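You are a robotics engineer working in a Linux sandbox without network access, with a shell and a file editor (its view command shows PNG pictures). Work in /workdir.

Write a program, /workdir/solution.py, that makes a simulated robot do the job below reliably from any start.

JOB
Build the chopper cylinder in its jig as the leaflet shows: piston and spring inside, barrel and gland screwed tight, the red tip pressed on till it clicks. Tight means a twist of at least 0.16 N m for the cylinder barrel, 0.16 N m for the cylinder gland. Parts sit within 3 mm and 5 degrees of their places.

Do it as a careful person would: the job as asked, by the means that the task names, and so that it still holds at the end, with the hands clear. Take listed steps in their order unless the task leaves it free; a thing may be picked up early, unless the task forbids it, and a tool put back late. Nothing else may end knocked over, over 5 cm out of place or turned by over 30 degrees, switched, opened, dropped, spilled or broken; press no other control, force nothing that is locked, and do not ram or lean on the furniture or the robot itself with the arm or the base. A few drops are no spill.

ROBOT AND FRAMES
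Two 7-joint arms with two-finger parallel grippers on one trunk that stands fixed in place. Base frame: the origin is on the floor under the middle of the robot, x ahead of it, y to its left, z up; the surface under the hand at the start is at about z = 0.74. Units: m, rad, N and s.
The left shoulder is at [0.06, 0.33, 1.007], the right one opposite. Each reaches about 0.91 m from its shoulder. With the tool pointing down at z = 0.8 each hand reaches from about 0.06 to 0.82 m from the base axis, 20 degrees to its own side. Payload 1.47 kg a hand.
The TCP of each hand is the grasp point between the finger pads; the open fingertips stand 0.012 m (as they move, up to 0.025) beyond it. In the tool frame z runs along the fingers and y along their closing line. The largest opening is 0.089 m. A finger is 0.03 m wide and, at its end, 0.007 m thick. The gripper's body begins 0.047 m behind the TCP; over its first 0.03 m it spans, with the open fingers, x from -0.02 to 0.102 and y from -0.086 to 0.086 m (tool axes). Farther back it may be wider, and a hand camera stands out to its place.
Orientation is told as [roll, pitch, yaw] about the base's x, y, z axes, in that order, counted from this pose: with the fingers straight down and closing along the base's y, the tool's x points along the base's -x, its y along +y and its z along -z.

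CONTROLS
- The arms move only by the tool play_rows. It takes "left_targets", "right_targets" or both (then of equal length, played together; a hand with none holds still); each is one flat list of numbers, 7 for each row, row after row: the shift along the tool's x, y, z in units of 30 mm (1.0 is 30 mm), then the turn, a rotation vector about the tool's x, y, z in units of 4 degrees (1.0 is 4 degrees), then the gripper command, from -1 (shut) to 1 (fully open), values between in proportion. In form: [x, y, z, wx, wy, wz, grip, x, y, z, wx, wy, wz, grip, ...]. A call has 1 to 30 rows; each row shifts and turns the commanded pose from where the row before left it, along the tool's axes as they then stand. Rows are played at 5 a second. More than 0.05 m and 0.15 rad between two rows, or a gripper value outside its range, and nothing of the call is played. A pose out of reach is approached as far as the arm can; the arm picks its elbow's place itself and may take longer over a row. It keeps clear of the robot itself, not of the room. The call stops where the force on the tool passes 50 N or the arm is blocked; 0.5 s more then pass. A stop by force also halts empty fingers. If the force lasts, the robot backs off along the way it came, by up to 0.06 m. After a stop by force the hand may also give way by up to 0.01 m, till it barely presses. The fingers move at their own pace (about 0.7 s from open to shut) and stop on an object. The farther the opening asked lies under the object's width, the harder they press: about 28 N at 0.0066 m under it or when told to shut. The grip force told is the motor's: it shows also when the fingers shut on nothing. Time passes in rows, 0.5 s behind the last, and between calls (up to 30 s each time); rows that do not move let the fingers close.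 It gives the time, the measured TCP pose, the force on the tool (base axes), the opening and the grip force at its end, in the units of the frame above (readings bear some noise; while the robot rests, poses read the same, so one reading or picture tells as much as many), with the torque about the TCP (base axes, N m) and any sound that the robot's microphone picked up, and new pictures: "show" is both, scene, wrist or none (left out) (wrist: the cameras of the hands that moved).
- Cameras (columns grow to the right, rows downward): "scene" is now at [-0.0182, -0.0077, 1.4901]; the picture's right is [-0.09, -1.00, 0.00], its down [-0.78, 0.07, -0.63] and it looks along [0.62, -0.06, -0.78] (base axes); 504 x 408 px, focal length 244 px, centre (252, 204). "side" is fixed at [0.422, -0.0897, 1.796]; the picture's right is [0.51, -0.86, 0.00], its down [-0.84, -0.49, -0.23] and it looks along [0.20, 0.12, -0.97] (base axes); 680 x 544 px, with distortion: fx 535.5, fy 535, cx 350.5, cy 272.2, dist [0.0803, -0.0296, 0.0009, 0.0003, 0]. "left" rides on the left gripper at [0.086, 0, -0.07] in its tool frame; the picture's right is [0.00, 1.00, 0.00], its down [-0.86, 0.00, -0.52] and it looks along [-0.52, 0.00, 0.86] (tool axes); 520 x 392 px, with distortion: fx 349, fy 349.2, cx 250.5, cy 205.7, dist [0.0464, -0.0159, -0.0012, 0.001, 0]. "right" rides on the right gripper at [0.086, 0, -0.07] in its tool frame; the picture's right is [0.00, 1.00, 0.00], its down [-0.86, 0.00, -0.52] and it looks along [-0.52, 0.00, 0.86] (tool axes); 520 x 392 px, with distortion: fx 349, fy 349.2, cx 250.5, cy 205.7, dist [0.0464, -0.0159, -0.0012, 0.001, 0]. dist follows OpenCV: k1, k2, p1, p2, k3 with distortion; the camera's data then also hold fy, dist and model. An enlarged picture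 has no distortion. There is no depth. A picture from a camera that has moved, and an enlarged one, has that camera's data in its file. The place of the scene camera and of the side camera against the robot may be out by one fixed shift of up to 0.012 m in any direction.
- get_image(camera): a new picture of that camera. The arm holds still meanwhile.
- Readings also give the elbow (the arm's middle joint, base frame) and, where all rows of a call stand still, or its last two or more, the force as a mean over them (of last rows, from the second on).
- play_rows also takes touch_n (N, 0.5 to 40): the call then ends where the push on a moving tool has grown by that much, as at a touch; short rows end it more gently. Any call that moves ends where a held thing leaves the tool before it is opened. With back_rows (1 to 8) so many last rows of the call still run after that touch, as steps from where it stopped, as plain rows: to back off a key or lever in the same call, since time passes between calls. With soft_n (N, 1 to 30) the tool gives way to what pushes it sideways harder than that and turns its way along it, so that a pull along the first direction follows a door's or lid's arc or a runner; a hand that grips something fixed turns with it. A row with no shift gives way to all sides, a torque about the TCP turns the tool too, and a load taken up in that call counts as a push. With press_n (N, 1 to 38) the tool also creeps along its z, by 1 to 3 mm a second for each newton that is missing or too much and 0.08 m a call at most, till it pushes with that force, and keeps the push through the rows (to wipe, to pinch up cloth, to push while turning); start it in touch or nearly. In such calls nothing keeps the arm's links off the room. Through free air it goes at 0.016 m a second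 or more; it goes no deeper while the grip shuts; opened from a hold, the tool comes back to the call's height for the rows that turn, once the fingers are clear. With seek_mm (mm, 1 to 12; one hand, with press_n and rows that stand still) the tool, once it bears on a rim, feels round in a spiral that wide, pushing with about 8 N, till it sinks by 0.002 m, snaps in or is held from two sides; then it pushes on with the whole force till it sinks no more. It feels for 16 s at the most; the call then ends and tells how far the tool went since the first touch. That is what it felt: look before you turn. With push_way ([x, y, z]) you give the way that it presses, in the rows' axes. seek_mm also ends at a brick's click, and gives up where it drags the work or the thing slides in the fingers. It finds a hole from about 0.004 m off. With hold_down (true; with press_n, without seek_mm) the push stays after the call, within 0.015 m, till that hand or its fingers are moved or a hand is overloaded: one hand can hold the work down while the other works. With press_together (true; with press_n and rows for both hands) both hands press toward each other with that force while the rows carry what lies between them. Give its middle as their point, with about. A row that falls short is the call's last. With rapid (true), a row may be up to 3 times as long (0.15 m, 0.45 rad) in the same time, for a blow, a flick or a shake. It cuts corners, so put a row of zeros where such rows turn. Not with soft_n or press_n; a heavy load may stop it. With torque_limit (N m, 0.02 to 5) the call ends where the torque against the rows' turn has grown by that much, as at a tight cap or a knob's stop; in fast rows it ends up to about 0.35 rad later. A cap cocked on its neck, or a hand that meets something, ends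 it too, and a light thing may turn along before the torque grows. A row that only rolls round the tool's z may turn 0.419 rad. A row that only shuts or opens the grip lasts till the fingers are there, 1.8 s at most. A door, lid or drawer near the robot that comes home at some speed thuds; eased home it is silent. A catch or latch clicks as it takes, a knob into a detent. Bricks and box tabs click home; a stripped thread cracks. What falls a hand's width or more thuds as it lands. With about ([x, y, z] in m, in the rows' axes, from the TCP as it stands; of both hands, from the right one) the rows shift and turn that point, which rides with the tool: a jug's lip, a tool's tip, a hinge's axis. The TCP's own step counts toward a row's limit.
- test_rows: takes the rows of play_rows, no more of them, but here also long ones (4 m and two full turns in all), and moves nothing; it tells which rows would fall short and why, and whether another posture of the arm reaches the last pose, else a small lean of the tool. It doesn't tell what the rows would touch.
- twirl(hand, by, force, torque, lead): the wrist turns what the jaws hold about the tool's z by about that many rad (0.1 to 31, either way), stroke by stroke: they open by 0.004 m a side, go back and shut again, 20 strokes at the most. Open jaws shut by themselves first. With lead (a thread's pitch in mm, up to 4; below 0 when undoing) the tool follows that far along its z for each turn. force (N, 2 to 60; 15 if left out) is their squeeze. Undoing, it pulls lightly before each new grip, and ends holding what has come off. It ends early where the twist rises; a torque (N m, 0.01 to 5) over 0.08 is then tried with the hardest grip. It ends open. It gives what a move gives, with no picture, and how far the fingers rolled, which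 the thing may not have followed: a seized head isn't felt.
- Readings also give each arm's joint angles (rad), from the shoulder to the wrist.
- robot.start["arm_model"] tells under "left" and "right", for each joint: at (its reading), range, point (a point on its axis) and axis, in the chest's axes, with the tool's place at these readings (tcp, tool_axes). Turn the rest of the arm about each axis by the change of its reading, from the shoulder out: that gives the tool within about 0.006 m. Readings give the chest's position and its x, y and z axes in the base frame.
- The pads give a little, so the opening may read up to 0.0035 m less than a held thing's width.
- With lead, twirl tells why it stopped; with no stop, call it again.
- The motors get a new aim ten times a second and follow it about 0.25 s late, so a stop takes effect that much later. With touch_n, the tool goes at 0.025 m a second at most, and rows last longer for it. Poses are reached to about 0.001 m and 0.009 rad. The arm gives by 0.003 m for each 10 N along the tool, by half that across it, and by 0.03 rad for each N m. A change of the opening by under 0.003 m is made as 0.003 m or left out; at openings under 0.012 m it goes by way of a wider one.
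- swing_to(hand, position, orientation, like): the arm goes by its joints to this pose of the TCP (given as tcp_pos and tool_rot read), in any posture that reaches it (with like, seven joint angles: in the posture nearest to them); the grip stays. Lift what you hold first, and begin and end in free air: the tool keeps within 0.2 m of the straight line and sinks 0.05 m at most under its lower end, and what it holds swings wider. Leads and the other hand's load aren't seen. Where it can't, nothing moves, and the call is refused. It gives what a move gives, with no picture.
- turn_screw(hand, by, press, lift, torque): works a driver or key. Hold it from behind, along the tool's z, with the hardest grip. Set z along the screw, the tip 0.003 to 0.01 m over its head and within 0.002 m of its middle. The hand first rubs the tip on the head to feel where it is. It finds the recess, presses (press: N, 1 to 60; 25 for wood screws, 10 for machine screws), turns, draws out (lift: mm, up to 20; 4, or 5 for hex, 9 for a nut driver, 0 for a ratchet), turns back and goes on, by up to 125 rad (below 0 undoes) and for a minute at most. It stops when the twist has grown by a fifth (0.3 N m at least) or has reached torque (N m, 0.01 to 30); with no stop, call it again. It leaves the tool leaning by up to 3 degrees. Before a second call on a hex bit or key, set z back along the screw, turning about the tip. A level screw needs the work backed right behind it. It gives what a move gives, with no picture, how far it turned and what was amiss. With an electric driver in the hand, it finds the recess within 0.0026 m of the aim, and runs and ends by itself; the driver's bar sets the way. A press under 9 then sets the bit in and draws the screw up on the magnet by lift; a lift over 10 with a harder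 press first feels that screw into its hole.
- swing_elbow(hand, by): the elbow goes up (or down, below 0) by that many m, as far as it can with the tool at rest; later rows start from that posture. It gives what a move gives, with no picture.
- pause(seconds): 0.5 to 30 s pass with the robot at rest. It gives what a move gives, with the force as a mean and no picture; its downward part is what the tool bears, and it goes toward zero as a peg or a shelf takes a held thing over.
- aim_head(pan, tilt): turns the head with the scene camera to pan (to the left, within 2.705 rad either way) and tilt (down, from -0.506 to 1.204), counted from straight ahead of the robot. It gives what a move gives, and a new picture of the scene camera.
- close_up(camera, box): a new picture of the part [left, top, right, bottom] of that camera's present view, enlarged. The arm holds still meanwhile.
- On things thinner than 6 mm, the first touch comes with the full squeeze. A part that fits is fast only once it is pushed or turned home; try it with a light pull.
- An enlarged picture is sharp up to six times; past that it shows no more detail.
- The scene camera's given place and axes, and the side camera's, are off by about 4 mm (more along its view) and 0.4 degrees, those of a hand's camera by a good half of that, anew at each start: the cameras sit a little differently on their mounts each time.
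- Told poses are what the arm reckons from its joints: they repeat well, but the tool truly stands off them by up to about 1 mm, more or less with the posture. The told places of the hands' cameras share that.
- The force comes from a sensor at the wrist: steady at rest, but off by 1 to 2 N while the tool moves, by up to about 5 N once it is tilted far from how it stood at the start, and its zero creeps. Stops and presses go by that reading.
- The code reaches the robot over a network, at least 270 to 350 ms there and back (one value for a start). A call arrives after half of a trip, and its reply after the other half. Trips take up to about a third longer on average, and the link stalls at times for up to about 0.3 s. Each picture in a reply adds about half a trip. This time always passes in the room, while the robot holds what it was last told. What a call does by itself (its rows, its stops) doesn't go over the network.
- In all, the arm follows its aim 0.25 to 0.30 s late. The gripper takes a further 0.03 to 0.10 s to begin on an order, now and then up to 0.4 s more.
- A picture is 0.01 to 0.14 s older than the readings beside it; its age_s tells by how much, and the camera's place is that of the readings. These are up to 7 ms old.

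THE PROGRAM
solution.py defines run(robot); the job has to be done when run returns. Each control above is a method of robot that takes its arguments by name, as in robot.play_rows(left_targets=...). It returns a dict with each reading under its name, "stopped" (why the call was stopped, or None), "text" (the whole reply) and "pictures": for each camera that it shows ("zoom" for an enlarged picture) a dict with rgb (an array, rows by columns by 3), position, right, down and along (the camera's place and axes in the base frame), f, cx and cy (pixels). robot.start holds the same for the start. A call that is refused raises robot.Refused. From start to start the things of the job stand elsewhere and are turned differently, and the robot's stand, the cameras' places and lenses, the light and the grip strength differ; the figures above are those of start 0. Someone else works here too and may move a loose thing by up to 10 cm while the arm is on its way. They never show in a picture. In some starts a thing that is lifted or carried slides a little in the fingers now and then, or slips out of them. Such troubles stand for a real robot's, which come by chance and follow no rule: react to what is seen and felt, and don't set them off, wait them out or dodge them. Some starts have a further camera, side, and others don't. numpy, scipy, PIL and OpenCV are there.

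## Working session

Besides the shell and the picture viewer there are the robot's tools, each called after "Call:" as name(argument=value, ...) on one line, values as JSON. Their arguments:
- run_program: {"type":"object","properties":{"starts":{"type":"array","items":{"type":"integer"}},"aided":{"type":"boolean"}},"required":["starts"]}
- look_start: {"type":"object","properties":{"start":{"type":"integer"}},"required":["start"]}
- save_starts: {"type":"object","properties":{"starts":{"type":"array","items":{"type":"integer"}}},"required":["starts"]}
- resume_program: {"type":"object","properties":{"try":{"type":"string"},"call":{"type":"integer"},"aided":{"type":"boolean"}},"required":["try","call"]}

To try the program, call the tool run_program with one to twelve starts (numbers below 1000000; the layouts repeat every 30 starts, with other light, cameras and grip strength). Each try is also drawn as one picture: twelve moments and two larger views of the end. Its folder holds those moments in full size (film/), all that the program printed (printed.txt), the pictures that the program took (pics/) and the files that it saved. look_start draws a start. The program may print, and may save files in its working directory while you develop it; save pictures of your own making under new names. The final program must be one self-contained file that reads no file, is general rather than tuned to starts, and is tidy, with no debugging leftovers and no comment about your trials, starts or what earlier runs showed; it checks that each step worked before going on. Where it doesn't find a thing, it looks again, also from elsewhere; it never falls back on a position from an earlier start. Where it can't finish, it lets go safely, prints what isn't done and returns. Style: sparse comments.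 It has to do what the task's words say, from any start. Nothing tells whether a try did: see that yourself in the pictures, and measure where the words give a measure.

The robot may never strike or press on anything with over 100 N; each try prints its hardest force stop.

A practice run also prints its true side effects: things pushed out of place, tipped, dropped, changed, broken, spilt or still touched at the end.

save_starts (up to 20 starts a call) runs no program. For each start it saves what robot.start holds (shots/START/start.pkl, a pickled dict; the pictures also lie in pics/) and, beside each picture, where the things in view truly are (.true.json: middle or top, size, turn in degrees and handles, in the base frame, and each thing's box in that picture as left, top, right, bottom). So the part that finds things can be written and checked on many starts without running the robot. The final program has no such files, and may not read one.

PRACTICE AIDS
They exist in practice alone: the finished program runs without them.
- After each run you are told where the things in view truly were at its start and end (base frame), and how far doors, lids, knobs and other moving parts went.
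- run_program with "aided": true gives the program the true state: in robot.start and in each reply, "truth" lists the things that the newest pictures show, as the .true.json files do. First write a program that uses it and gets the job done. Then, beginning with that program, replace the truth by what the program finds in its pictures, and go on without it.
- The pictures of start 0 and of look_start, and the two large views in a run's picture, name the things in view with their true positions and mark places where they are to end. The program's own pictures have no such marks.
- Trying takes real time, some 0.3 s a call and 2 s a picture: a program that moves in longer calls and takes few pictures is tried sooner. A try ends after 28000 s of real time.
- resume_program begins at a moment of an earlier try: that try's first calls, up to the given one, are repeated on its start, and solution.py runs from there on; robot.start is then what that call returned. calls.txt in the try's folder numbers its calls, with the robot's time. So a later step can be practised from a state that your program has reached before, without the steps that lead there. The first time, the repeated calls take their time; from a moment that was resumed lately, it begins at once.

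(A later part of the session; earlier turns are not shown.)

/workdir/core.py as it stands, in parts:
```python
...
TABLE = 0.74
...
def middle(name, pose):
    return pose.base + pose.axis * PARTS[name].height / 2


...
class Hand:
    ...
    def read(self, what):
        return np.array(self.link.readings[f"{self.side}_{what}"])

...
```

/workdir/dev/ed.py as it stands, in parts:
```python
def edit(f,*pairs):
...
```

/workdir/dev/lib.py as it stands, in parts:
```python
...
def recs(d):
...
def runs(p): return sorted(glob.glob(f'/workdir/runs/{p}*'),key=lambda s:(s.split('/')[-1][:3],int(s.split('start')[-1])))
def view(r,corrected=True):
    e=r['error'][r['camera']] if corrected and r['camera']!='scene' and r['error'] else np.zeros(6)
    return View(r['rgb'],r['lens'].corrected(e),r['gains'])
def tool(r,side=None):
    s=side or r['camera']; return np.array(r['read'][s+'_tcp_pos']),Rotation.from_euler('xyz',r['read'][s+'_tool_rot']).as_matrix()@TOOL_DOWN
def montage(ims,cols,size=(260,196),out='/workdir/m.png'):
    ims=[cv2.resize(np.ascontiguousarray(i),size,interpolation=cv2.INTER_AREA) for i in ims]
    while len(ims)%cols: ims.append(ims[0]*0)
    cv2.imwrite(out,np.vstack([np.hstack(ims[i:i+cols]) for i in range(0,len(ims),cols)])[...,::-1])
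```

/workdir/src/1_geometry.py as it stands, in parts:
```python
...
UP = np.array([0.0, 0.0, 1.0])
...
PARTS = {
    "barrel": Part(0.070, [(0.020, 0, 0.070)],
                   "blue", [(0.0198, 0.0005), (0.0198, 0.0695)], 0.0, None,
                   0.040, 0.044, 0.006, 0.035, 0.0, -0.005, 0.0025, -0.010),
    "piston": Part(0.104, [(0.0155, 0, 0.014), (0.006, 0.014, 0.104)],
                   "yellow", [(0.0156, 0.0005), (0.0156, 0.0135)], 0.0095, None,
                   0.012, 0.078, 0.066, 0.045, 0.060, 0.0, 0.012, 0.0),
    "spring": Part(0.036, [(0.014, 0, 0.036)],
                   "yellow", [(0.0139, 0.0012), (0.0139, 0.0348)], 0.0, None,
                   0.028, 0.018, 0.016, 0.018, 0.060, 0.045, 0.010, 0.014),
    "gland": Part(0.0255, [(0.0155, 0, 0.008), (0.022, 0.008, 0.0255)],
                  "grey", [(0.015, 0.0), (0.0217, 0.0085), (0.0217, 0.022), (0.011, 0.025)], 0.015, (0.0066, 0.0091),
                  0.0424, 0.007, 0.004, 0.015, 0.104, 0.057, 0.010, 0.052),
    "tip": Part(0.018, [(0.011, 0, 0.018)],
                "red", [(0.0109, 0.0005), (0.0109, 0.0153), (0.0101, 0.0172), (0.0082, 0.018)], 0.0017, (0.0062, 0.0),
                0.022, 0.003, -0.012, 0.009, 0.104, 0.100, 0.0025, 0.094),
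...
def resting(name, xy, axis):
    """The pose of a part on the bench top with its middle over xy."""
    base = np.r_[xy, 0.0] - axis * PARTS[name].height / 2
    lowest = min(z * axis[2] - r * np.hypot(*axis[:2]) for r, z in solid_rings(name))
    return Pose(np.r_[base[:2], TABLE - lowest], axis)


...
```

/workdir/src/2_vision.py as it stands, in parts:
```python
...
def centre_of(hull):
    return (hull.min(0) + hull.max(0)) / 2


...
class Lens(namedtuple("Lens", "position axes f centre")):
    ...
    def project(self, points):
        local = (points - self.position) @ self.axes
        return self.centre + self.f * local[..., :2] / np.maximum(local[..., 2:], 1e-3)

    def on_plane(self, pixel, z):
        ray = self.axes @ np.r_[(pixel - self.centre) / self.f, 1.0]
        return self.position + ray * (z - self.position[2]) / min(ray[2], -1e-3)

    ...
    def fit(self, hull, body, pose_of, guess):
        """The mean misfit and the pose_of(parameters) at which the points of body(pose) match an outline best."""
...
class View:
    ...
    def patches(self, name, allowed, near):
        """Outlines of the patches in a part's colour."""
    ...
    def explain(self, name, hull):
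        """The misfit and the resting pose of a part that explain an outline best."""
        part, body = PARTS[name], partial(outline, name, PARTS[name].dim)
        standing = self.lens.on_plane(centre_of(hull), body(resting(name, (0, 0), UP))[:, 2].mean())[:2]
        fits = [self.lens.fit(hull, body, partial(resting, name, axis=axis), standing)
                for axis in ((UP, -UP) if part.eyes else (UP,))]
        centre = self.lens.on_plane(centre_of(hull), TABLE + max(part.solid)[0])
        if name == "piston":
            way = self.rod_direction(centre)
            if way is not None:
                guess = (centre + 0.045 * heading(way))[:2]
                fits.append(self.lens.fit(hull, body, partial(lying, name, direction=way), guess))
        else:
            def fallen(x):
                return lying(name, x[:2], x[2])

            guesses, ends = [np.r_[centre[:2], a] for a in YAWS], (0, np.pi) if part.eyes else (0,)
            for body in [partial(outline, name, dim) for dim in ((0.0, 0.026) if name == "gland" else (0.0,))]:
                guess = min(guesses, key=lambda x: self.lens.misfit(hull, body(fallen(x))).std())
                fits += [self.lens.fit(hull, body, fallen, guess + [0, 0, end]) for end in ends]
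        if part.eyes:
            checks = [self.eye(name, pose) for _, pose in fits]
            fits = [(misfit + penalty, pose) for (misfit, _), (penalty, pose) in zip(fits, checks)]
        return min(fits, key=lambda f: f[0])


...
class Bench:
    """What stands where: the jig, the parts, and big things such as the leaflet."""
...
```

```bash
cd /workdir && cat runs/020_start20/log.txt | cut -c1-230 | head -120
```

```text
> survey 
      [1] 2.6 swing l n=0  p=[0.2482, 0.5486, 0.9981] F=[-0.1, -0.1, -0.3] Tz=0.0 w=0.0887 
      [2] 6.3 swing r n=0  p=[0.2487, -0.549, 0.9977] F=[0.4, 0.0, 0.1] Tz=0.0 w=0.0887 
      [4] picture scene survey 
      [5] picture scene survey 
      [6] picture scene survey 
      [7] picture scene survey 
< survey  (0.9s) ['barrel', 'piston', 'spring', 'gland', 'tip'][0.6817 0.014  0.784 ][ 0. -1.  0.]
    barrel true [0.692, -0.164, 0.76] tilt 90 yaw 24.0 err_mm [-0.2 14.   0. ] axis [0.92 0.4  0.  ]
    piston true [0.745, 0.172, 0.792] tilt 0 yaw -137.0 err_mm [-2.1 16.2  0. ] axis [0. 0. 1.]
    spring true [0.635, -0.25, 0.758] tilt 0 yaw -36.0 err_mm [-1.4 12.6  0. ] axis [0. 0. 1.]
    gland true [0.558, -0.224, 0.753] tilt 0 yaw -100.0 err_mm [-1.4 12.4 -0.2] axis [0. 0. 1.]
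    tip true [0.652, 0.123, 0.749] tilt 0 yaw -36.0 err_mm [-0.1 16.   0. ] axis [0. 0. 1.]
      [8] 11.5 play_ l n=1  p=[0.2483, 0.5486, 0.9981] F=[-0.5, -0.3, -0.2] Tz=0.0 w=0.0887 
> calibrate left
      [9] 14.1 swing l n=0  p=[0.6617, 0.0478, 0.9692] F=[0.7, -0.2, -0.1] Tz=-0.02 w=0.0887 
      [10] picture left calibrate left
      [11] picture left calibrate left
      [12] 19.1 swing l n=0  p=[0.6815, 0.0189, 0.8819] F=[-0.4, -0.1, -0.2] Tz=0.01 w=0.0887 
      [13] picture left calibrate left
      [14] picture left calibrate left
      [15] 26.0 swing l n=0  p=[0.6605, -0.0067, 0.8817] F=[-0.3, 0.0, -0.4] Tz=-0.01 w=0.0887 
      [16] picture left calibrate left
      [17] picture left calibrate left
      [18] 31.7 swing l n=0  p=[0.6429, -0.0104, 0.9703] F=[0.0, -0.3, 0.0] Tz=0.0 w=0.0887 
      [19] picture left calibrate left
      [20] picture left calibrate left
< calibrate left (0.8s) boss [ 0.6811 -0.001   0.784 ] error [-0.1817 -0.5205  1.0716 -1.7364  0.5912  0.8888] foot [0.673, 0.0, 0.768]
      [21] 33.9 play_ r n=1  p=[0.2485, -0.5489, 0.9978] F=[0.2, -0.3, 0.2] Tz=-0.01 w=0.0887 
> calibrate right
      [22] 36.7 swing l n=0  p=[0.247, 0.5481, 0.9979] F=[-0.5, -0.1, -0.1] Tz=0.0 w=0.0887 
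      [23] 39.3 swing r n=0  p=[0.6619, -0.0342, 0.9697] F=[0.5, -0.2, 0.4] Tz=0.01 w=0.0887 
      [24] picture right calibrate right
      [25] picture right calibrate right
      [26] 44.3 swing r n=0  p=[0.6804, -0.0211, 0.8823] F=[0.1, -0.1, 0.8] Tz=0.0 w=0.0887 
      [27] picture right calibrate right
      [28] picture right calibrate right
      [29] 51.1 swing r n=0  p=[0.6577, 0.0027, 0.8814] F=[-0.1, -0.5, 0.6] Tz=0.02 w=0.0887 
      [30] picture right calibrate right
      [31] picture right calibrate right
      [32] 56.7 swing r n=0  p=[0.6382, 0.0106, 0.97] F=[0.3, -0.2, 0.1] Tz=0.01 w=0.0887 
      [33] picture right calibrate right
      [34] picture right calibrate right
< calibrate right (0.8s) boss [ 0.6783 -0.0011  0.784 ] error [-0.5322  1.6275 -2.8658 -0.5249 -2.0527 -0.9424] foot [0.673, 0.0, 0.768]
> pick barrel
> choose_grip barrel
< choose_grip barrel (0.3s) right yaw 203.0 lean -0.0 q [ 0.26  0.69 -0.    1.28 -0.    1.17 -0.15]
      [35] 60.4 swing r n=0  p=[0.6879, -0.1652, 0.89] F=[0.3, -0.2, 0.3] Tz=0.0 w=0.0887 
> look right barrel
      [36] picture right look right barrel
< look right barrel (0.2s) True true [0.692, -0.164, 0.76] tilt 90 yaw 24.0 err_mm [-2.   0.2  0. ] axis [ 0.91  0.41 -0.  ]
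      [37] 62.6 play_ r n=1  p=[0.6879, -0.1652, 0.89] F=[0.1, 0.1, 0.7] Tz=0.0 w=0.0561 
      [38] 66.5 play_ r n=3 {'touch_n': 5} p=[0.6886, -0.1651, 0.814] F=[0.7, -0.4, 0.7] Tz=0.0 w=0.0561 
> measure right barrel
      [39] picture right measure right barrel
< measure right barrel (0.1s) False true [0.636, -0.162, 0.76] tilt 90 yaw -79.0 err_mm [54.  -1.8  0. ] axis [ 0.91  0.41 -0.  ]
      [40] 68.6 play_ r n=3  p=[0.6876, -0.1648, 0.8895] F=[0.4, -0.1, 0.2] Tz=0.0 w=0.0561 
> choose_grip barrel
< choose_grip barrel (0.3s) right yaw 204.0 lean -0.0 q [ 0.26  0.7  -0.    1.26 -0.    1.18 -0.16]
      [41] 70.0 swing r n=0  p=[0.6899, -0.1633, 0.8902] F=[0.4, -0.3, 0.7] Tz=0.0 w=0.0561 
> look right barrel
      [42] picture right look right barrel
< look right barrel (0.3s) True true [0.636, -0.162, 0.76] tilt 90 yaw -79.0 err_mm [-1.6  0.3  0. ] axis [ 0.98  0.19 -0.  ]
> choose_grip barrel
< choose_grip barrel (0.4s) left yaw 11.0 lean 24.0 q [ 0.96  0.82 -0.16  1.16 -0.3   0.98 -1.93]
      [43] 73.9 swing r n=0  p=[0.2478, -0.5483, 0.9976] F=[0.3, -0.1, 0.6] Tz=0.0 w=0.0561 
      [44] 78.2 swing l n=0  p=[0.577, -0.1737, 0.8902] F=[0.0, 0.0, 0.2] Tz=-0.01 w=0.0887 
> look left barrel
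      [45] picture left look left barrel
< look left barrel (0.2s) True true [0.636, -0.162, 0.76] tilt 90 yaw -79.0 err_mm [ 0.1 -0.4  0. ] axis [ 0.98  0.18 -0.  ]
      [46] 80.4 play_ l n=1  p=[0.5772, -0.1733, 0.8902] F=[0.3, -0.1, -0.1] Tz=0.01 w=0.0561 
      [47] 84.3 play_ l n=3 {'touch_n': 5} p=[0.6084, -0.1664, 0.8193] F=[0.1, -0.2, -0.2] Tz=0.01 w=0.0561 
> measure left barrel
      [48] picture left measure left barrel
< measure left barrel (0.1s) True true [0.636, -0.162, 0.76] tilt 90 yaw -79.0 err_mm [ 0.  -0.7  0. ] axis [ 0.98  0.18 -0.  ]
      [49] 87.9 play_ l n=2 {'touch_n': 5} p=[0.6316, -0.164, 0.7703] F=[-0.1, -0.2, -0.2] Tz=0.02 w=0.0561 
      [50] 89.4 play_ l n=1  p=[0.6315, -0.1637, 0.7706] F=[0.0, -0.6, -0.3] Tz=0.02 w=0.0394 
      [51] picture left inhand left barrel gripped
  inhand gripped barrel true [0.636, -0.163, 0.76] tilt 90 yaw -80.0 err_mm [ 0.1  0.2 -0. ] axis [-0.98 -0.18  0.  ]
      [52] 92.1 play_ l n=5  p=[0.5786, -0.1726, 0.8885] F=[0.2, 0.3, -1.0] Tz=-0.02 w=0.0394 
      [53] picture left inhand left barrel lifted
  inhand lifted barrel true [0.584, -0.172, 0.879] tilt 89 yaw -80.0 err_mm [-0.7  0.3 -1. ] axis [-0.98 -0.18 -0.01]
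> insert left
      refused swing_to swing_to was refused (it found no way there; nothing moved)
      [54] 95.3 swing l n=0  p=[0.6483, -0.1332, 0.8583] F=[-0.4, 0.0, -1.3] Tz=0.02 w=0.0394 
      [55] 97.6 swing l n=0  p=[0.6715, 0.0044, 0.8998] F=[-0.1, 0.0, -0.9] Tz=-0.01 w=0.0394 
      [56] picture left inhand left barrel carried
  inhand carried barrel true [0.68, -0.002, 0.893] tilt 180 yaw 108.0 err_mm [0.7 1.1 2.1] axis [0. 0. 1.]
      [57] 101.2 play_ l n=2 {'touch_n': 5} p=[0.6726, 0.004, 0.8438] F=[0.1, 0.4, -0.7] Tz=-0.06 w=0.0394 
> gauge left
      [58] 102.6 play_ l n=1 {'touch_n': 5} p=[0.6652, -0.006, 0.8392] F=[-0.3, -0.1, -0.8] Tz=0.02 w=0.0394 
      [59] 105.5 play_ l n=13 {'touch_n': 2} p=[0.6659, -0.0066, 0.8254] F=[0.2, 0.0, 0.2] Tz=-0.01 w=0.0394 stopped in row 10 (left hand): the force on the tool changed by as much as was asked; the commanded pose now lies on the 
      [60] 106.5 play_ l n=1  p=[0.6655, -0.006, 0.836] F=[-0.2, 0.1, -0.9] Tz=0.0 w=0.0394 
      [61] 108.6 play_ l n=6 {'touch_n': 3} p=[0.6722, 0.0037, 0.8369] F=[-0.1, 0.4, -0.8] Tz=-0.04 w=0.0394 
      [62] 110.3 play_ l n=4 {'touch_n': 3} p=[0.6709, 0.0045, 0.8288] F=[-0.3, 0.0, -1.2] Tz=0.02 w=0.0394 
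      [63] 112.4 play_ l n=9 {'touch_n': 3} p=[0.6721, 0.005, 0.8224] F=[-0.3, 0.0, -0.9] Tz=0.02 w=0.0394 stopped in row 7 (left hand): the force on the tool changed by as much as was asked; the commanded pose now lies on the row
      [64] 113.7 play_ l n=1  p=[0.672, 0.0039, 0.8222] F=[-0.5, 0.3, -0.3] Tz=-0.01 w=0.0558 
      [65] 116.4 play_ l n=9  p=[0.6723, 0.0049, 0.8994] F=[-0.3, 0.4, -0.3] Tz=-0.03 w=0.0558 
< insert left (0.1s) True
> screw barrel
> choose_sweep barrel
< choose_sweep barrel (0.4s) right [-90. 120.  -6.] q [ 0.43  0.87  0.03  0.92  0.07  1.31 -1.14]
      [66] 120.1 swing l n=0  p=[0.2477, 0.5489, 0.9976] F=[0.0, 0.3, -0.3] Tz=-0.01 w=0.0558 
      [67] 123.1 swing r n=0  p=[0.6782, -0.0093, 0.915] F=[0.6, -0.2, 0.9] Tz=0.01 w=0.0561 
      [68] 124.2 play_ r n=1  p=[0.6781, -0.0103, 0.9162] F=[0.4, -0.1, 1.0] Tz=0.01 w=0.0561 
      [69] 127.9 play_ r n=3 {'touch_n': 5} p=[0.6785, -0.0016, 0.8461] F=[0.5, -0.4, 0.6] Tz=0.01 w=0.0561 
      [70] 129.4 play_ r n=1  p=[0.6786, -0.0014, 0.846] F=[0.4, -0.6, 0.7] Tz=0.01 w=0.0401 
      [71] 133.5 play_ r n=16 {'torque_limit': 0.1} p=[0.6769, -0.0007, 0.8462] F=[0.7, 0.5, 0.8] Tz=0.0 w=0.0401 
      [72] 135.2 play_ r n=1  p=[0.6769, -0.0007, 0.8462] F=[0.6, 0.0, 0.5] Tz=0.0 w=0.0561 
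      [73] 139.3 play_ r n=16  p=[0.6781, -0.0028, 0.8464] F=[0.7, -0.4, 0.8] Tz=0.02 w=0.0561 
      [74] 140.6 play_ r n=1  p=[0.678, -0.0024, 0.846] F=[0.8, -0.3, 0.5] Tz=0.01 w=0.0391 
      [75] 144.6 play_ r n=16 {'torque_limit': 0.1} p=[0.6765, -0.0007, 0.8463] F=[0.6, -0.7, 1.2] Tz=0.01 w=0.0391 
      [76] 145.9 play_ r n=1  p=[0.6764, -0.0007, 0.8462] F=[0.3, -0.4, 0.9] Tz=0.01 w=0.0558 
      [77] 150.0 play_ r n=16  p=[0.6786, -0.0029, 0.8465] F=[0.7, -0.3, 0.5] Tz=0.02 w=0.0558 
      [78] 152.0 play_ r n=1  p=[0.6787, -0.0029, 0.8465] F=[0.6, -0.6, 0.8] Tz=0.02 w=0.0394 
      [79] 156.1 play_ r n=16 {'torque_limit': 0.1} p=[0.6766, 0.0005, 0.8464] F=[0.7, -0.7, 1.3] Tz=0.02 w=0.0394 
      [80] 157.4 play_ r n=1  p=[0.6764, -0.0004, 0.8461] F=[0.2, -0.5, 0.5] Tz=0.01 w=0.0561 
      [81] 161.4 play_ r n=16  p=[0.6785, -0.0023, 0.8456] F=[0.3, -0.4, 0.6] Tz=0.02 w=0.0561 
      [82] 163.5 play_ r n=1  p=[0.6784, -0.0023, 0.8457] F=[0.4, -0.6, 0.5] Tz=0.02 w=0.0401 
      [83] 167.6 play_ r n=16 {'torque_limit': 0.1} p=[0.6766, -0.0007, 0.8458] F=[1.0, 0.0, 0.2] Tz=-0.01 w=0.0401 
```

```bash
cd /workdir/dev && cat > t1.py <<'EOF'
exec(open('lib.py').read())
d=runs('020_start6')[0]
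R=recs(d)
ims=[]
b=Bench()
for r in R:
    if r['tag'].startswith('look') and r['n']<60:
        v=view(r); 
        p,Rm=tool(r); near=p+Rm[:,2]*(p[2]-TABLE)/-Rm[2,2]
        im=r['rgb'].copy()
        for hull in v.patches('piston',np.ones(v.light.shape,bool),near):
            m,pose=v.explain('piston',hull)
            t=r['T'].get('piston')
            if t and np.linalg.norm(middle('piston',pose)-t['centre'])<0.03:
                print(r['n'],r['camera'],round(m,2),(middle('piston',pose)-t['centre'])*1000,pose.axis)
                cv2.polylines(im,[hull.astype(np.int32)],True,(255,0,0),1)
        ims.append(im)
montage(ims[:6],3,size=(520,392))
EOF
python3 t1.py
```

```text
36 right 1.08 [2.67 0.29 0.  ] [0. 0. 1.]
36 right 1.08 [2.67 0.29 0.  ] [0. 0. 1.]
39 left 1.46 [-6.77 -3.25  0.  ] [0. 0. 1.]
39 left 1.46 [-6.77 -3.25  0.  ] [0. 0. 1.]
41 left 1.27 [ 3.68 -0.03  0.  ] [0. 0. 1.]
41 left 1.27 [ 3.68 -0.03  0.  ] [0. 0. 1.]
45 right 1.38 [-7.22 -2.5   0.  ] [0. 0. 1.]
45 right 1.38 [-7.22 -2.5   0.  ] [0. 0. 1.]
48 left 1.29 [ 3.8  -0.08  0.  ] [0. 0. 1.]
48 left 1.29 [ 3.8  -0.08  0.  ] [0. 0. 1.]
50 left 1.48 [-6.81 -3.37  0.  ] [0. 0. 1.]
50 left 1.48 [-6.81 -3.37  0.  ] [0. 0. 1.]
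56 left 1.28 [ 3.46 -0.17  0.  ] [0. 0. 1.]
56 left 1.28 [ 3.46 -0.17  0.  ] [0. 0. 1.]
59 right 1.36 [-7.51 -2.45  0.  ] [0. 0. 1.]
59 right 1.36 [-7.51 -2.45  0.  ] [0. 0. 1.]
```

View /workdir/m.png

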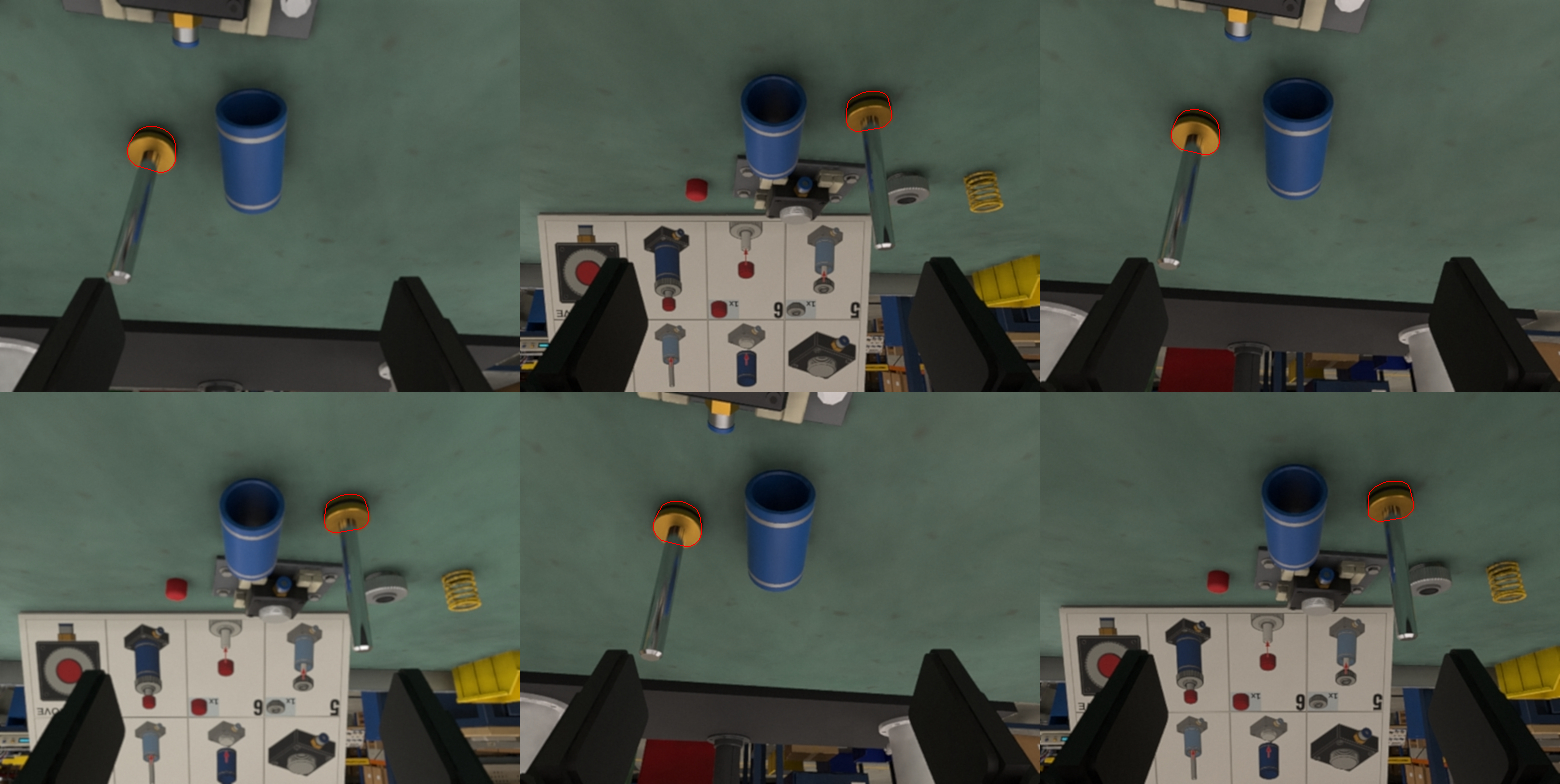

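```bash
cd /workdir && cat dev/cls.py dev/ed.py; grep -n "dim" src/*.py
```

```text
exec(open('lib.py').read())
import re
from multiprocessing import Pool
def bench_for(r):
    b=Bench(); b.boss=np.array([2.,2,BOSS_TOP]); b.jig_axes=np.eye(3)
    if 'foot' in r['T']: b.boss=np.r_[np.array(r['T']['foot']['centre'][:2])+[.0065,0],BOSS_TOP]; b.jig_axes=turn(-UP*np.pi/2)
    b.map=Lens(np.array([0,0,1.5]),np.array([[0.0,-1,0],[-1,0,0],[0,0,-1]]),608,np.array([448,880.])); b.walls=np.ones((704,896))
    return b
def work(d):
    out=[]
    for r in recs(d):
        w=r['tag'].split()
        if not w or w[0] not in('fallen','look','measure','pick'): continue
        name=w[1] if w[0]=='fallen' else w[-1]
        if name not in r['T'] or name not in sys.argv[2].split(','): continue
        t=r['T'][name]; c=np.array(t['centre']); v=view(r); b=bench_for(r); b.parts[name]=resting(name,c[:2]+0.001,UP)
        t0=time.time(); p=b.spot(v,name,c); t0=time.time()-t0
        want='upright' if t['tilt']<20 else 'inverted' if t['tilt']>160 else 'lying'
        if name in SYMMETRIC and want=='inverted': want='upright'
        s=f"{r['run']} {r['n']} {name} {'wide' if r['wide'] else 'zoom'} {want}"
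        if p is None: out.append((name,r['wide'],want,'none',9,s+' NONE')); continue
        e=(middle(name,p)-c)[:2]*1000; ang=''
        if w[0]=='fallen' and want=='lying':
            ax=np.array(json.loads(r['tag'][r['tag'].index('['):]))
            if abs(ax[2])<.5: ang=f"angle {np.degrees(np.angle(complex(*p.axis[:2])/complex(*ax[:2]))):.0f}"
            else: ang=f'dir {np.degrees(np.arctan2(p.axis[1],p.axis[0])):.0f}'
        h=[h for h in v.patches(name,True,c)]; m=min(v.explain(name,x)[0] for x in h[:3])
        out.append((name,r['wide'],want,stance(p),np.linalg.norm(e),s+f" -> {stance(p)} {e} {ang} misfit {m:.2f} {t0:.1f}s"))
    return out
if __name__=='__main__':
    O=sum(Pool(4).map(work,sum([runs(p) for p in sys.argv[1].split(',')],[])),[])
    for o in O:
        if o[2]!=o[3] or o[4]>2.5 or (o[2]=='lying' and o[0]!='barrel' and len(sys.argv)>3): print(o[5])
    for k in sorted({o[:3] for o in O}):
        e=[o[4] for o in O if o[:3]==k and o[3]==k[2]]; print(k,len(e),'of',sum(o[:3]==k for o in O),'rms',np.sqrt(np.mean(np.square(e))).round(2))
def edit(f,*pairs):
    p='/workdir/src/'+f; s=open(p).read()
    for a,b in pairs:
        if isinstance(a,tuple):
            i=s.index(a[0]); j=s.index(a[1],i+1) if a[1] else len(s); s=s[:i]+b+s[j:]
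        else:
            assert s.count(a)==1,(s.count(a),a); s=s.replace(a,b)
    open(p,'w').write(s)
src/1_geometry.py:24:Part = namedtuple("Part", "height solid colour outline dim eyes width bare sunk waist rim seat slack home")
src/1_geometry.py:27:# dim: up to this height it mirrors the bench. eyes: radii of the dark spots in its base and top.
src/1_geometry.py:104:def outline(name, dim, pose):
src/1_geometry.py:105:    return np.maximum(ring_points(PARTS[name].outline, pose), [-np.inf, -np.inf, TABLE + dim])
src/1_geometry.py:218:            q += step * np.minimum(1, 0.4 / (np.abs(step).max(1, keepdims=True) + 1e-9))
src/2_vision.py:164:        part, body = PARTS[name], partial(outline, name, PARTS[name].dim)
src/2_vision.py:179:            for body in [partial(outline, name, dim) for dim in ((0.0, 0.026) if name == "gland" else (0.0,))]:
```

```bash
cd /workdir && grep -n -A14 "> gauge" runs/020_start23/log.txt | cut -c1-250 | head -60; grep -n -B8 -A25 "fell short" runs/020_start8/log.txt | cut -c1-250 | head -90
```

```text
71:> gauge right
72-      [49] 88.0 play_ r n=1 {'touch_n': 5} p=[0.6279, 0.1331, 0.838] F=[1.6, -1.4, -1.9] Tz=0.29 w=0.0396 
73-      [50] 91.1 play_ r n=13 {'touch_n': 2} p=[0.6283, 0.1334, 0.8216] F=[1.3, -1.0, -1.2] Tz=0.23 w=0.0396 stopped in row 11 (right hand): the force on the tool changed by as much as was asked; the commanded pose now lies on the row's line, as fa
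74-      [51] 92.3 play_ r n=1  p=[0.628, 0.1332, 0.8323] F=[0.9, -1.7, -2.6] Tz=0.28 w=0.0396 
75-      [52] 94.3 play_ r n=6 {'touch_n': 3} p=[0.6226, 0.1436, 0.8327] F=[1.2, -1.6, -2.0] Tz=0.29 w=0.0396 
76-      [53] 95.9 play_ r n=4 {'touch_n': 3} p=[0.6233, 0.144, 0.8257] F=[1.2, -1.2, -2.3] Tz=0.23 w=0.0396 
77-      [54] 98.0 play_ r n=9 {'touch_n': 3} p=[0.6228, 0.1439, 0.8189] F=[0.6, -1.3, -2.3] Tz=0.24 w=0.0396 stopped in row 7 (right hand): the force on the tool changed by as much as was asked; the commanded pose now lies on the row's line, as far 
78-      [55] 100.5 play_ r n=8 {'press_n': 8} p=[0.6229, 0.1439, 0.819] F=[-2.8, -4.2, 6.8] Tz=0.26 w=0.0396 
79-      [56] 102.6 play_ r n=1  p=[0.6227, 0.1439, 0.8187] F=[1.3, -1.2, -1.6] Tz=0.25 w=0.056 
80-      [57] 105.2 play_ r n=9  p=[0.6228, 0.1437, 0.8911] F=[1.1, -1.4, -1.4] Tz=0.25 w=0.056 
81-< insert right (0.1s) True
82-> screw barrel
83-> choose_sweep barrel
84-< choose_sweep barrel (0.5s) left [-188.  150.    0.] q [0.31 0.47 0.   1.56 0.   1.11 0.18]
85-      [58] 109.3 swing r n=0  p=[0.2484, -0.5491, 0.9975] F=[0.0, -0.1, 0.0] Tz=-0.01 w=0.056 
--
192:> gauge right
193-      [141] 341.7 play_ r n=1 {'touch_n': 5} p=[0.628, 0.1325, 0.8375] F=[0.6, -1.5, -2.8] Tz=0.24 w=0.0396 
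194-      [142] 344.5 play_ r n=13 {'touch_n': 2} p=[0.6283, 0.133, 0.8228] F=[1.1, -1.4, -1.1] Tz=0.26 w=0.0396 stopped in row 10 (right hand): the force on the tool changed by as much as was asked; the commanded pose now lies on the row's line, as 
195-      [143] 345.6 play_ r n=1  p=[0.6279, 0.1321, 0.8329] F=[0.6, -1.3, -2.7] Tz=0.21 w=0.0396 
196-      [144] 347.8 play_ r n=7 {'touch_n': 3} p=[0.6222, 0.1441, 0.8339] F=[0.7, -1.2, -2.6] Tz=0.22 w=0.0396 
197-      [145] 349.4 play_ r n=4 {'touch_n': 3} p=[0.6227, 0.1431, 0.8273] F=[0.7, -1.3, -2.4] Tz=0.22 w=0.0396 
198-      [146] 351.6 play_ r n=9 {'touch_n': 3} p=[0.6215, 0.144, 0.8174] F=[0.3, -0.9, -1.9] Tz=0.25 w=0.0396 stopped in row 7 (right hand): the force on the tool changed by as much as was asked; the commanded pose now lies on the row's line, as fa
199-      [147] 352.8 play_ r n=1  p=[0.6228, 0.1439, 0.8176] F=[0.6, -1.3, -1.8] Tz=0.21 w=0.0556 
200-      [148] 355.4 play_ r n=9  p=[0.6214, 0.1426, 0.8981] F=[1.1, -1.6, -1.7] Tz=0.28 w=0.0556 
201-< insert right (0.1s) True
202-> screw barrel
203-> choose_sweep barrel
204-< choose_sweep barrel (0.5s) left [-165.  150.    0.] q [0.31 0.47 0.   1.56 0.   1.11 0.57]
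205-      [149] 359.4 swing r n=0  p=[0.2477, -0.549, 0.9978] F=[0.3, -0.2, -0.4] Tz=0.0 w=0.0556 
206-      [150] 362.5 swing l n=0  p=[0.6299, 0.152, 0.9147] F=[0.0, -0.1, 0.4] Tz=0.0 w=0.056 
203-      [145] picture right inhand right piston lifted
204-  inhand lifted piston true [0.741, -0.193, 0.912] tilt 0 yaw -66.0 err_mm [-1.3 -1.  -1.2] axis [0.01 0.01 1.  ]
205-> insert right
206-      [146] 338.0 swing r n=0  p=[0.6937, -0.0931, 1.0252] F=[-0.4, -0.6, -1.3] Tz=0.01 w=0.012 
207-      [147] 339.3 swing r n=0  p=[0.6304, -0.0056, 0.9778] F=[-0.8, -2.3, -1.1] Tz=0.03 w=0.012 
208-      [148] picture right inhand right piston carried
209-  inhand carried piston true [0.631, -0.002, 0.925] tilt 0 yaw -36.0 err_mm [ 0.3 -2.8 -0.1] axis [-0.  0.  1.]
210-      [149] 342.1 play_ r n=1 {'touch_n': 5} p=[0.6272, 0.0019, 0.9704] F=[-0.2, -1.0, -1.4] Tz=0.01 w=0.012 
211:! insert: the arm fell short
212-> let_go 
213-> put_down right
214-      [150] 343.7 swing r n=0  p=[0.5773, 0.0651, 1.02] F=[-0.2, -1.1, -0.6] Tz=0.02 w=0.012 
215-      [151] 345.2 swing r n=0  p=[0.5194, 0.1188, 0.9646] F=[0.2, -1.4, -1.5] Tz=0.01 w=0.012 
216-      [152] picture right inhand right piston carried
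217-  inhand carried piston true [0.52, 0.12, 0.912] tilt 0 yaw -51.0 err_mm [ 0.3 -0.6 -0.3] axis [ 0. -0.  1.]
218-      [153] 350.4 play_ r n=4 {'touch_n': 5} p=[0.5187, 0.1194, 0.8697] F=[-0.1, -1.1, -1.0] Tz=0.02 w=0.012 
219-      [154] 354.3 play_ r n=19 {'touch_n': 3} p=[0.5193, 0.1201, 0.8447] F=[-0.2, -0.3, 0.5] Tz=0.0 w=0.012 stopped in row 15 (right hand): the force on the tool changed by as much as was asked; the commanded pose now lies on the row's line, as f
220-      [155] 355.9 play_ r n=1  p=[0.5193, 0.1201, 0.8447] F=[0.0, -0.6, 0.5] Tz=0.01 w=0.0281 
221-      [156] 358.2 play_ r n=7  p=[0.5119, 0.1157, 1.0139] F=[-0.3, -0.9, 0.1] Tz=0.01 w=0.0281 
222-> in_place piston
223-      [157] 360.2 swing r n=0  p=[0.5925, -0.0231, 0.946] F=[-0.3, -0.4, 0.6] Tz=0.0 w=0.0281 
224-      [158] picture right in_place piston
225-  shares piston {'barrel': 0.31, 'piston': 0.0, 'spring': 0.0, 'gland': 0.0, 'tip': 0.0}
226-< in_place piston (0.1s) False
227-> pick piston
228-> choose_grip piston
229-< choose_grip piston (0.9s) right yaw 225.0 lean -21.0 q [ 0.77  0.17  0.    1.96  0.01  0.64 -0.02]
230-      [159] 363.9 swing r n=0  p=[0.4851, 0.0838, 0.966] F=[-0.4, -0.6, 0.3] Tz=0.0 w=0.0281 
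231-> look right piston
232-      [160] picture right look right piston
233-< look right piston (0.4s) True true [0.521, 0.122, 0.792] tilt 0 yaw -51.0 err_mm [-0.4 -0.3  0. ] axis [0. 0. 1.]
234-      [161] 366.7 play_ r n=1  p=[0.4841, 0.0849, 0.9663] F=[-0.7, -0.8, 0.1] Tz=0.0 w=0.0281 
235-      [162] 371.1 play_ r n=3 {'touch_n': 5} p=[0.5058, 0.1067, 0.8835] F=[-0.3, -0.4, 0.5] Tz=0.0 w=0.0281 
236-> measure right piston
```

```bash
cd /workdir && grep -H "slipped" runs/*/log.txt | sed 's/log.txt//' | awk '{print $1,$2,$3,$4,$5}' | head -60; ls runs | sed 's/_start.*//' | sort | uniq -c | tr '\n' ' '; nproc
```

```text
runs/015_start21/:! put_down: the barrel slipped
runs/015_start5/:! pick: the piston slipped
runs/015_start8/:! pick: the piston slipped
runs/018_start22/:! pick: the barrel slipped
runs/018_start22/:! pick: the spring slipped
runs/020_start8/:! pick: the piston slipped
      1 003       1 004       1 005       1 006       1 007       1 008       1 009       2 010       8 011       1 012       2 013       4 014       8 015       3 016       4 017      12 018       1 019      12 020 2
```

```bash
cd /workdir/dev && time python3 cls.py 018,020 piston
```

```text
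018_start6 179 piston wide upright -> upright [-0.68  2.45]  misfit 0.35 0.2s
018_start10 136 piston wide upright NONE
018_start10 138 piston wide upright NONE
018_start10 140 piston wide upright NONE
018_start10 142 piston wide upright NONE
018_start10 144 piston wide upright NONE
018_start10 146 piston wide upright NONE
018_start10 148 piston wide upright NONE
018_start10 150 piston wide upright NONE
018_start10 152 piston wide upright NONE
018_start10 154 piston wide upright NONE
018_start13 133 piston wide upright -> upright [2.08 2.4 ]  misfit 0.52 0.2s
018_start13 135 piston wide upright -> upright [1.67 2.4 ]  misfit 0.45 0.1s
018_start14 101 piston wide upright -> upright [-2.78  0.9 ]  misfit 0.51 0.2s
('piston', False, 'upright') 26 of 26 rms 1.07
('piston', True, 'upright') 43 of 53 rms 1.74
real	0m9.197s
user	0m16.327s
sys	0m0.708s
```

```bash
cd /workdir && python3 - <<'EOF'
exec(open('dev/ed.py').read())
edit('1_geometry.py',
('Part = namedtuple("Part", "height solid colour outline dim eyes','Part = namedtuple("Part", "height solid colour outline dims eyes'),
('# dim: up to this height it mirrors the bench. eyes','# dims: heights up to which it may mirror the bench. eyes'),
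('(0.0198, 0.0695)], 0.0, None','(0.0198, 0.0695)], [0.0], None'),
('(0.0156, 0.0135)], 0.0095, None','(0.0156, 0.0135)], [0.0, 0.0095], None'),
('(0.0139, 0.0348)], 0.0, None','(0.0139, 0.0348)], [0.0], None'),
('(0.011, 0.025)], 0.015, (0.0066','(0.011, 0.025)], [0.015], (0.0066'),
('(0.0082, 0.018)], 0.0017, (0.0062','(0.0082, 0.018)], [0.0017], (0.0062'),
)
edit('2_vision.py',
(('        part, body = PARTS[name], partial(outline, name, PARTS[name].dim)','        centre = self.lens.on_plane(centre_of(hull), TABLE + max'),
'''        part, fits = PARTS[name], []
        for dim, axis in product(part.dims, (UP, -UP) if part.eyes else (UP,)):
            body = partial(outline, name, dim)
            guess = self.lens.on_plane(centre_of(hull), body(resting(name, (0, 0), UP))[:, 2].mean())[:2]
            fits.append(self.lens.fit(hull, body, partial(resting, name, axis=axis), guess))
'''))
EOF
cd dev && python3 cls.py 018,020 piston; grep -n -B3 -A3 "\[13[0-9]\]" ../runs/018_start10/log.txt | cut -c1-200 | head -70
```

```text
018_start6 179 piston wide upright -> upright [-0.68  2.45]  misfit 0.35 0.2s
018_start10 136 piston wide upright NONE
018_start10 138 piston wide upright NONE
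018_start10 140 piston wide upright NONE
018_start10 142 piston wide upright NONE
018_start10 144 piston wide upright NONE
018_start10 146 piston wide upright NONE
018_start10 148 piston wide upright NONE
018_start10 150 piston wide upright NONE
018_start10 152 piston wide upright NONE
018_start10 154 piston wide upright NONE
018_start13 133 piston wide upright -> upright [2.08 2.4 ]  misfit 0.52 0.2s
018_start13 135 piston wide upright -> upright [1.67 2.4 ]  misfit 0.45 0.1s
018_start14 101 piston wide upright -> upright [-2.78  0.9 ]  misfit 0.51 0.1s
('piston', False, 'upright') 26 of 26 rms 1.05
('piston', True, 'upright') 43 of 53 rms 1.67
171-> search piston
172-> survey 
173-      [129] 300.5 swing l n=0  p=[0.2485, 0.5483, 0.9976] F=[0.3, -0.2, 0.6] Tz=0.02 w=0.0556 
174:      [131] picture scene survey 
175:      [132] picture scene survey 
176:      [133] picture scene survey 
177:      [134] picture scene survey 
178-< survey  (0.7s) ['spring', 'gland', 'tip'][0.6311 0.0495 0.784 ][ 0. -1.  0.]
179-    spring true [0.577, -0.177, 0.758] tilt 0 yaw -51.0 err_mm [ 0.7 -0.7  0. ] axis [0. 0. 1.]
180-    gland true [0.759, -0.193, 0.753] tilt 0 yaw 146.0 err_mm [ 1.2 -0.4 -0.2] axis [0. 0. 1.]
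181-    tip true [0.54, -0.104, 0.749] tilt 0 yaw 175.0 err_mm [ 0.2 -0.3  0. ] axis [0. 0. 1.]
182-    barrel true [0.63, 0.05, 0.809] tilt 0 yaw -133.0 err_mm [ 1.1 -0.5  0. ] axis [0. 0. 1.]
183:      [135] 307.4 swing r n=0  p=[0.5102, -0.3451, 0.9436] F=[-0.1, 0.2, -0.1] Tz=-0.02 w=0.0564 
184-> look right piston
185:      [136] picture right look right piston
186-< look right piston (0.1s) False 
187:      [137] 309.5 swing r n=0  p=[0.5092, -0.1234, 0.9435] F=[-0.2, -0.1, 0.3] Tz=-0.03 w=0.0564 
188-> look right piston
189:      [138] picture right look right piston
190-< look right piston (0.0s) False 
191:      [139] 311.8 swing r n=0  p=[0.4592, 0.1092, 0.9498] F=[0.1, 0.1, 0.3] Tz=-0.03 w=0.0564 
192-> look right piston
193-      [140] picture right look right piston
194-< look right piston (0.0s) False 
```

```bash
cd /workdir/dev && cat > t1.py <<'EOF'
exec(open('lib.py').read())
d=runs('018_start10')[0]
R=recs(d)
ims=[]
for r in R:
    if 131<=r['n']<=160:
        v=view(r); t=r['T'].get('piston')
        im=r['rgb'].copy()
        if t:
            px=v.lens.project(np.array(t['centre'])); cv2.circle(im,tuple(px.astype(int).tolist()),12,(255,0,0),1)
        print(r['n'],r['tag'],t and t['centre'])
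        ims.append(im)
montage(ims[:16],4,size=(390,294))
EOF
python3 t1.py; grep -n "piston" ../runs/018_start10/log.txt | cut -c1-200 | sed -n 1,60p
```

```text
131 survey  [0.783, 0.104, 0.792]
132 survey  [0.783, 0.104, 0.792]
133 survey  [0.783, 0.104, 0.792]
134 survey  [0.783, 0.104, 0.792]
136 look right piston [0.783, 0.104, 0.792]
138 look right piston [0.783, 0.104, 0.792]
140 look right piston [0.783, 0.104, 0.792]
142 look right piston [0.783, 0.104, 0.792]
144 look right piston [0.783, 0.104, 0.792]
146 look right piston [0.783, 0.104, 0.792]
148 look right piston [0.783, 0.104, 0.792]
150 look right piston [0.783, 0.104, 0.792]
152 look right piston [0.783, 0.104, 0.792]
154 look right piston [0.783, 0.104, 0.792]
156 look right piston [0.783, 0.104, 0.792]
159 look left piston [0.783, 0.104, 0.792]
170:> pick piston
171:> search piston
184:> look right piston
185:      [136] picture right look right piston
186:< look right piston (0.1s) False 
188:> look right piston
189:      [138] picture right look right piston
190:< look right piston (0.0s) False 
192:> look right piston
193:      [140] picture right look right piston
194:< look right piston (0.0s) False 
196:> look right piston
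197:      [142] picture right look right piston
198:< look right piston (0.0s) False 
200:> look right piston
201:      [144] picture right look right piston
202:< look right piston (0.1s) False 
204:> look right piston
205:      [146] picture right look right piston
206:< look right piston (0.2s) False 
208:> look right piston
209:      [148] picture right look right piston
210:< look right piston (0.2s) False 
212:> look right piston
213:      [150] picture right look right piston
214:< look right piston (0.0s) False 
216:> look right piston
217:      [152] picture right look right piston
218:< look right piston (0.1s) False 
220:> look right piston
221:      [154] picture right look right piston
222:< look right piston (0.3s) False 
224:> look right piston
225:      [156] picture right look right piston
226:< look right piston (0.3s) True true [0.783, 0.104, 0.792] tilt 0 yaw -10.0 err_mm [0.4 0.  0. ] axis [0. 0. 1.]
227:> choose_grip piston
228:< choose_grip piston (0.5s) left yaw 165.0 lean -14.0 q [ 0.31  0.76 -0.    1.02 -0.01  1.11  0.05]
231:> look left piston
232:      [159] picture left look left piston
233:< look left piston (0.2s) True true [0.783, 0.104, 0.792] tilt 0 yaw -10.0 err_mm [ 1.3 -0.4  0. ] axis [0. 0. 1.]
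236:> measure left piston
237:      [162] picture left measure left piston
238:< measure left piston (0.1s) True true [0.783, 0.104, 0.792] tilt 0 yaw -10.0 err_mm [0.7 0.  0. ] axis [0. 0. 1.]
241:      [165] picture left inhand left piston gripped
242:  inhand gripped piston true [0.783, 0.104, 0.792] tilt 0 yaw -10.0 err_mm [ 0.7 -0.1  0. ] axis [0. 0. 1.]
244:      [167] picture left inhand left piston lifted
245:  inhand lifted piston true [0.753, 0.112, 0.912] tilt 0 yaw -9.0 err_mm [ 1.4 -0.9  0.2] axis [-0. -0.  1.]
249:      [170] picture left inhand left piston carried
250:  inhand carried piston true [0.629, 0.05, 0.926] tilt 0 yaw -25.0 err_mm [ 1.3 -0.7  0.2] axis [-0.  0.  1.]
259:> in_place piston
261:      [179] picture left in_place piston
262:  shares piston {'barrel': 0.14, 'piston': 0.29, 'spring': 0.5, 'gland': 0.0, 'tip': 0.0}
263:< in_place piston (0.1s) False
265:> in_place piston
267:      [181] picture left in_place piston
268:  shares piston {'barrel': 0.13, 'piston': 0.31, 'spring': 0.46, 'gland': 0.0, 'tip': 0.0}
269:< in_place piston (0.1s) True
270:> in_place piston
272:      [183] picture left in_place piston
273:  shares piston {'barrel': 0.13, 'piston': 0.29, 'spring': 0.47, 'gland': 0.0, 'tip': 0.0}
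```

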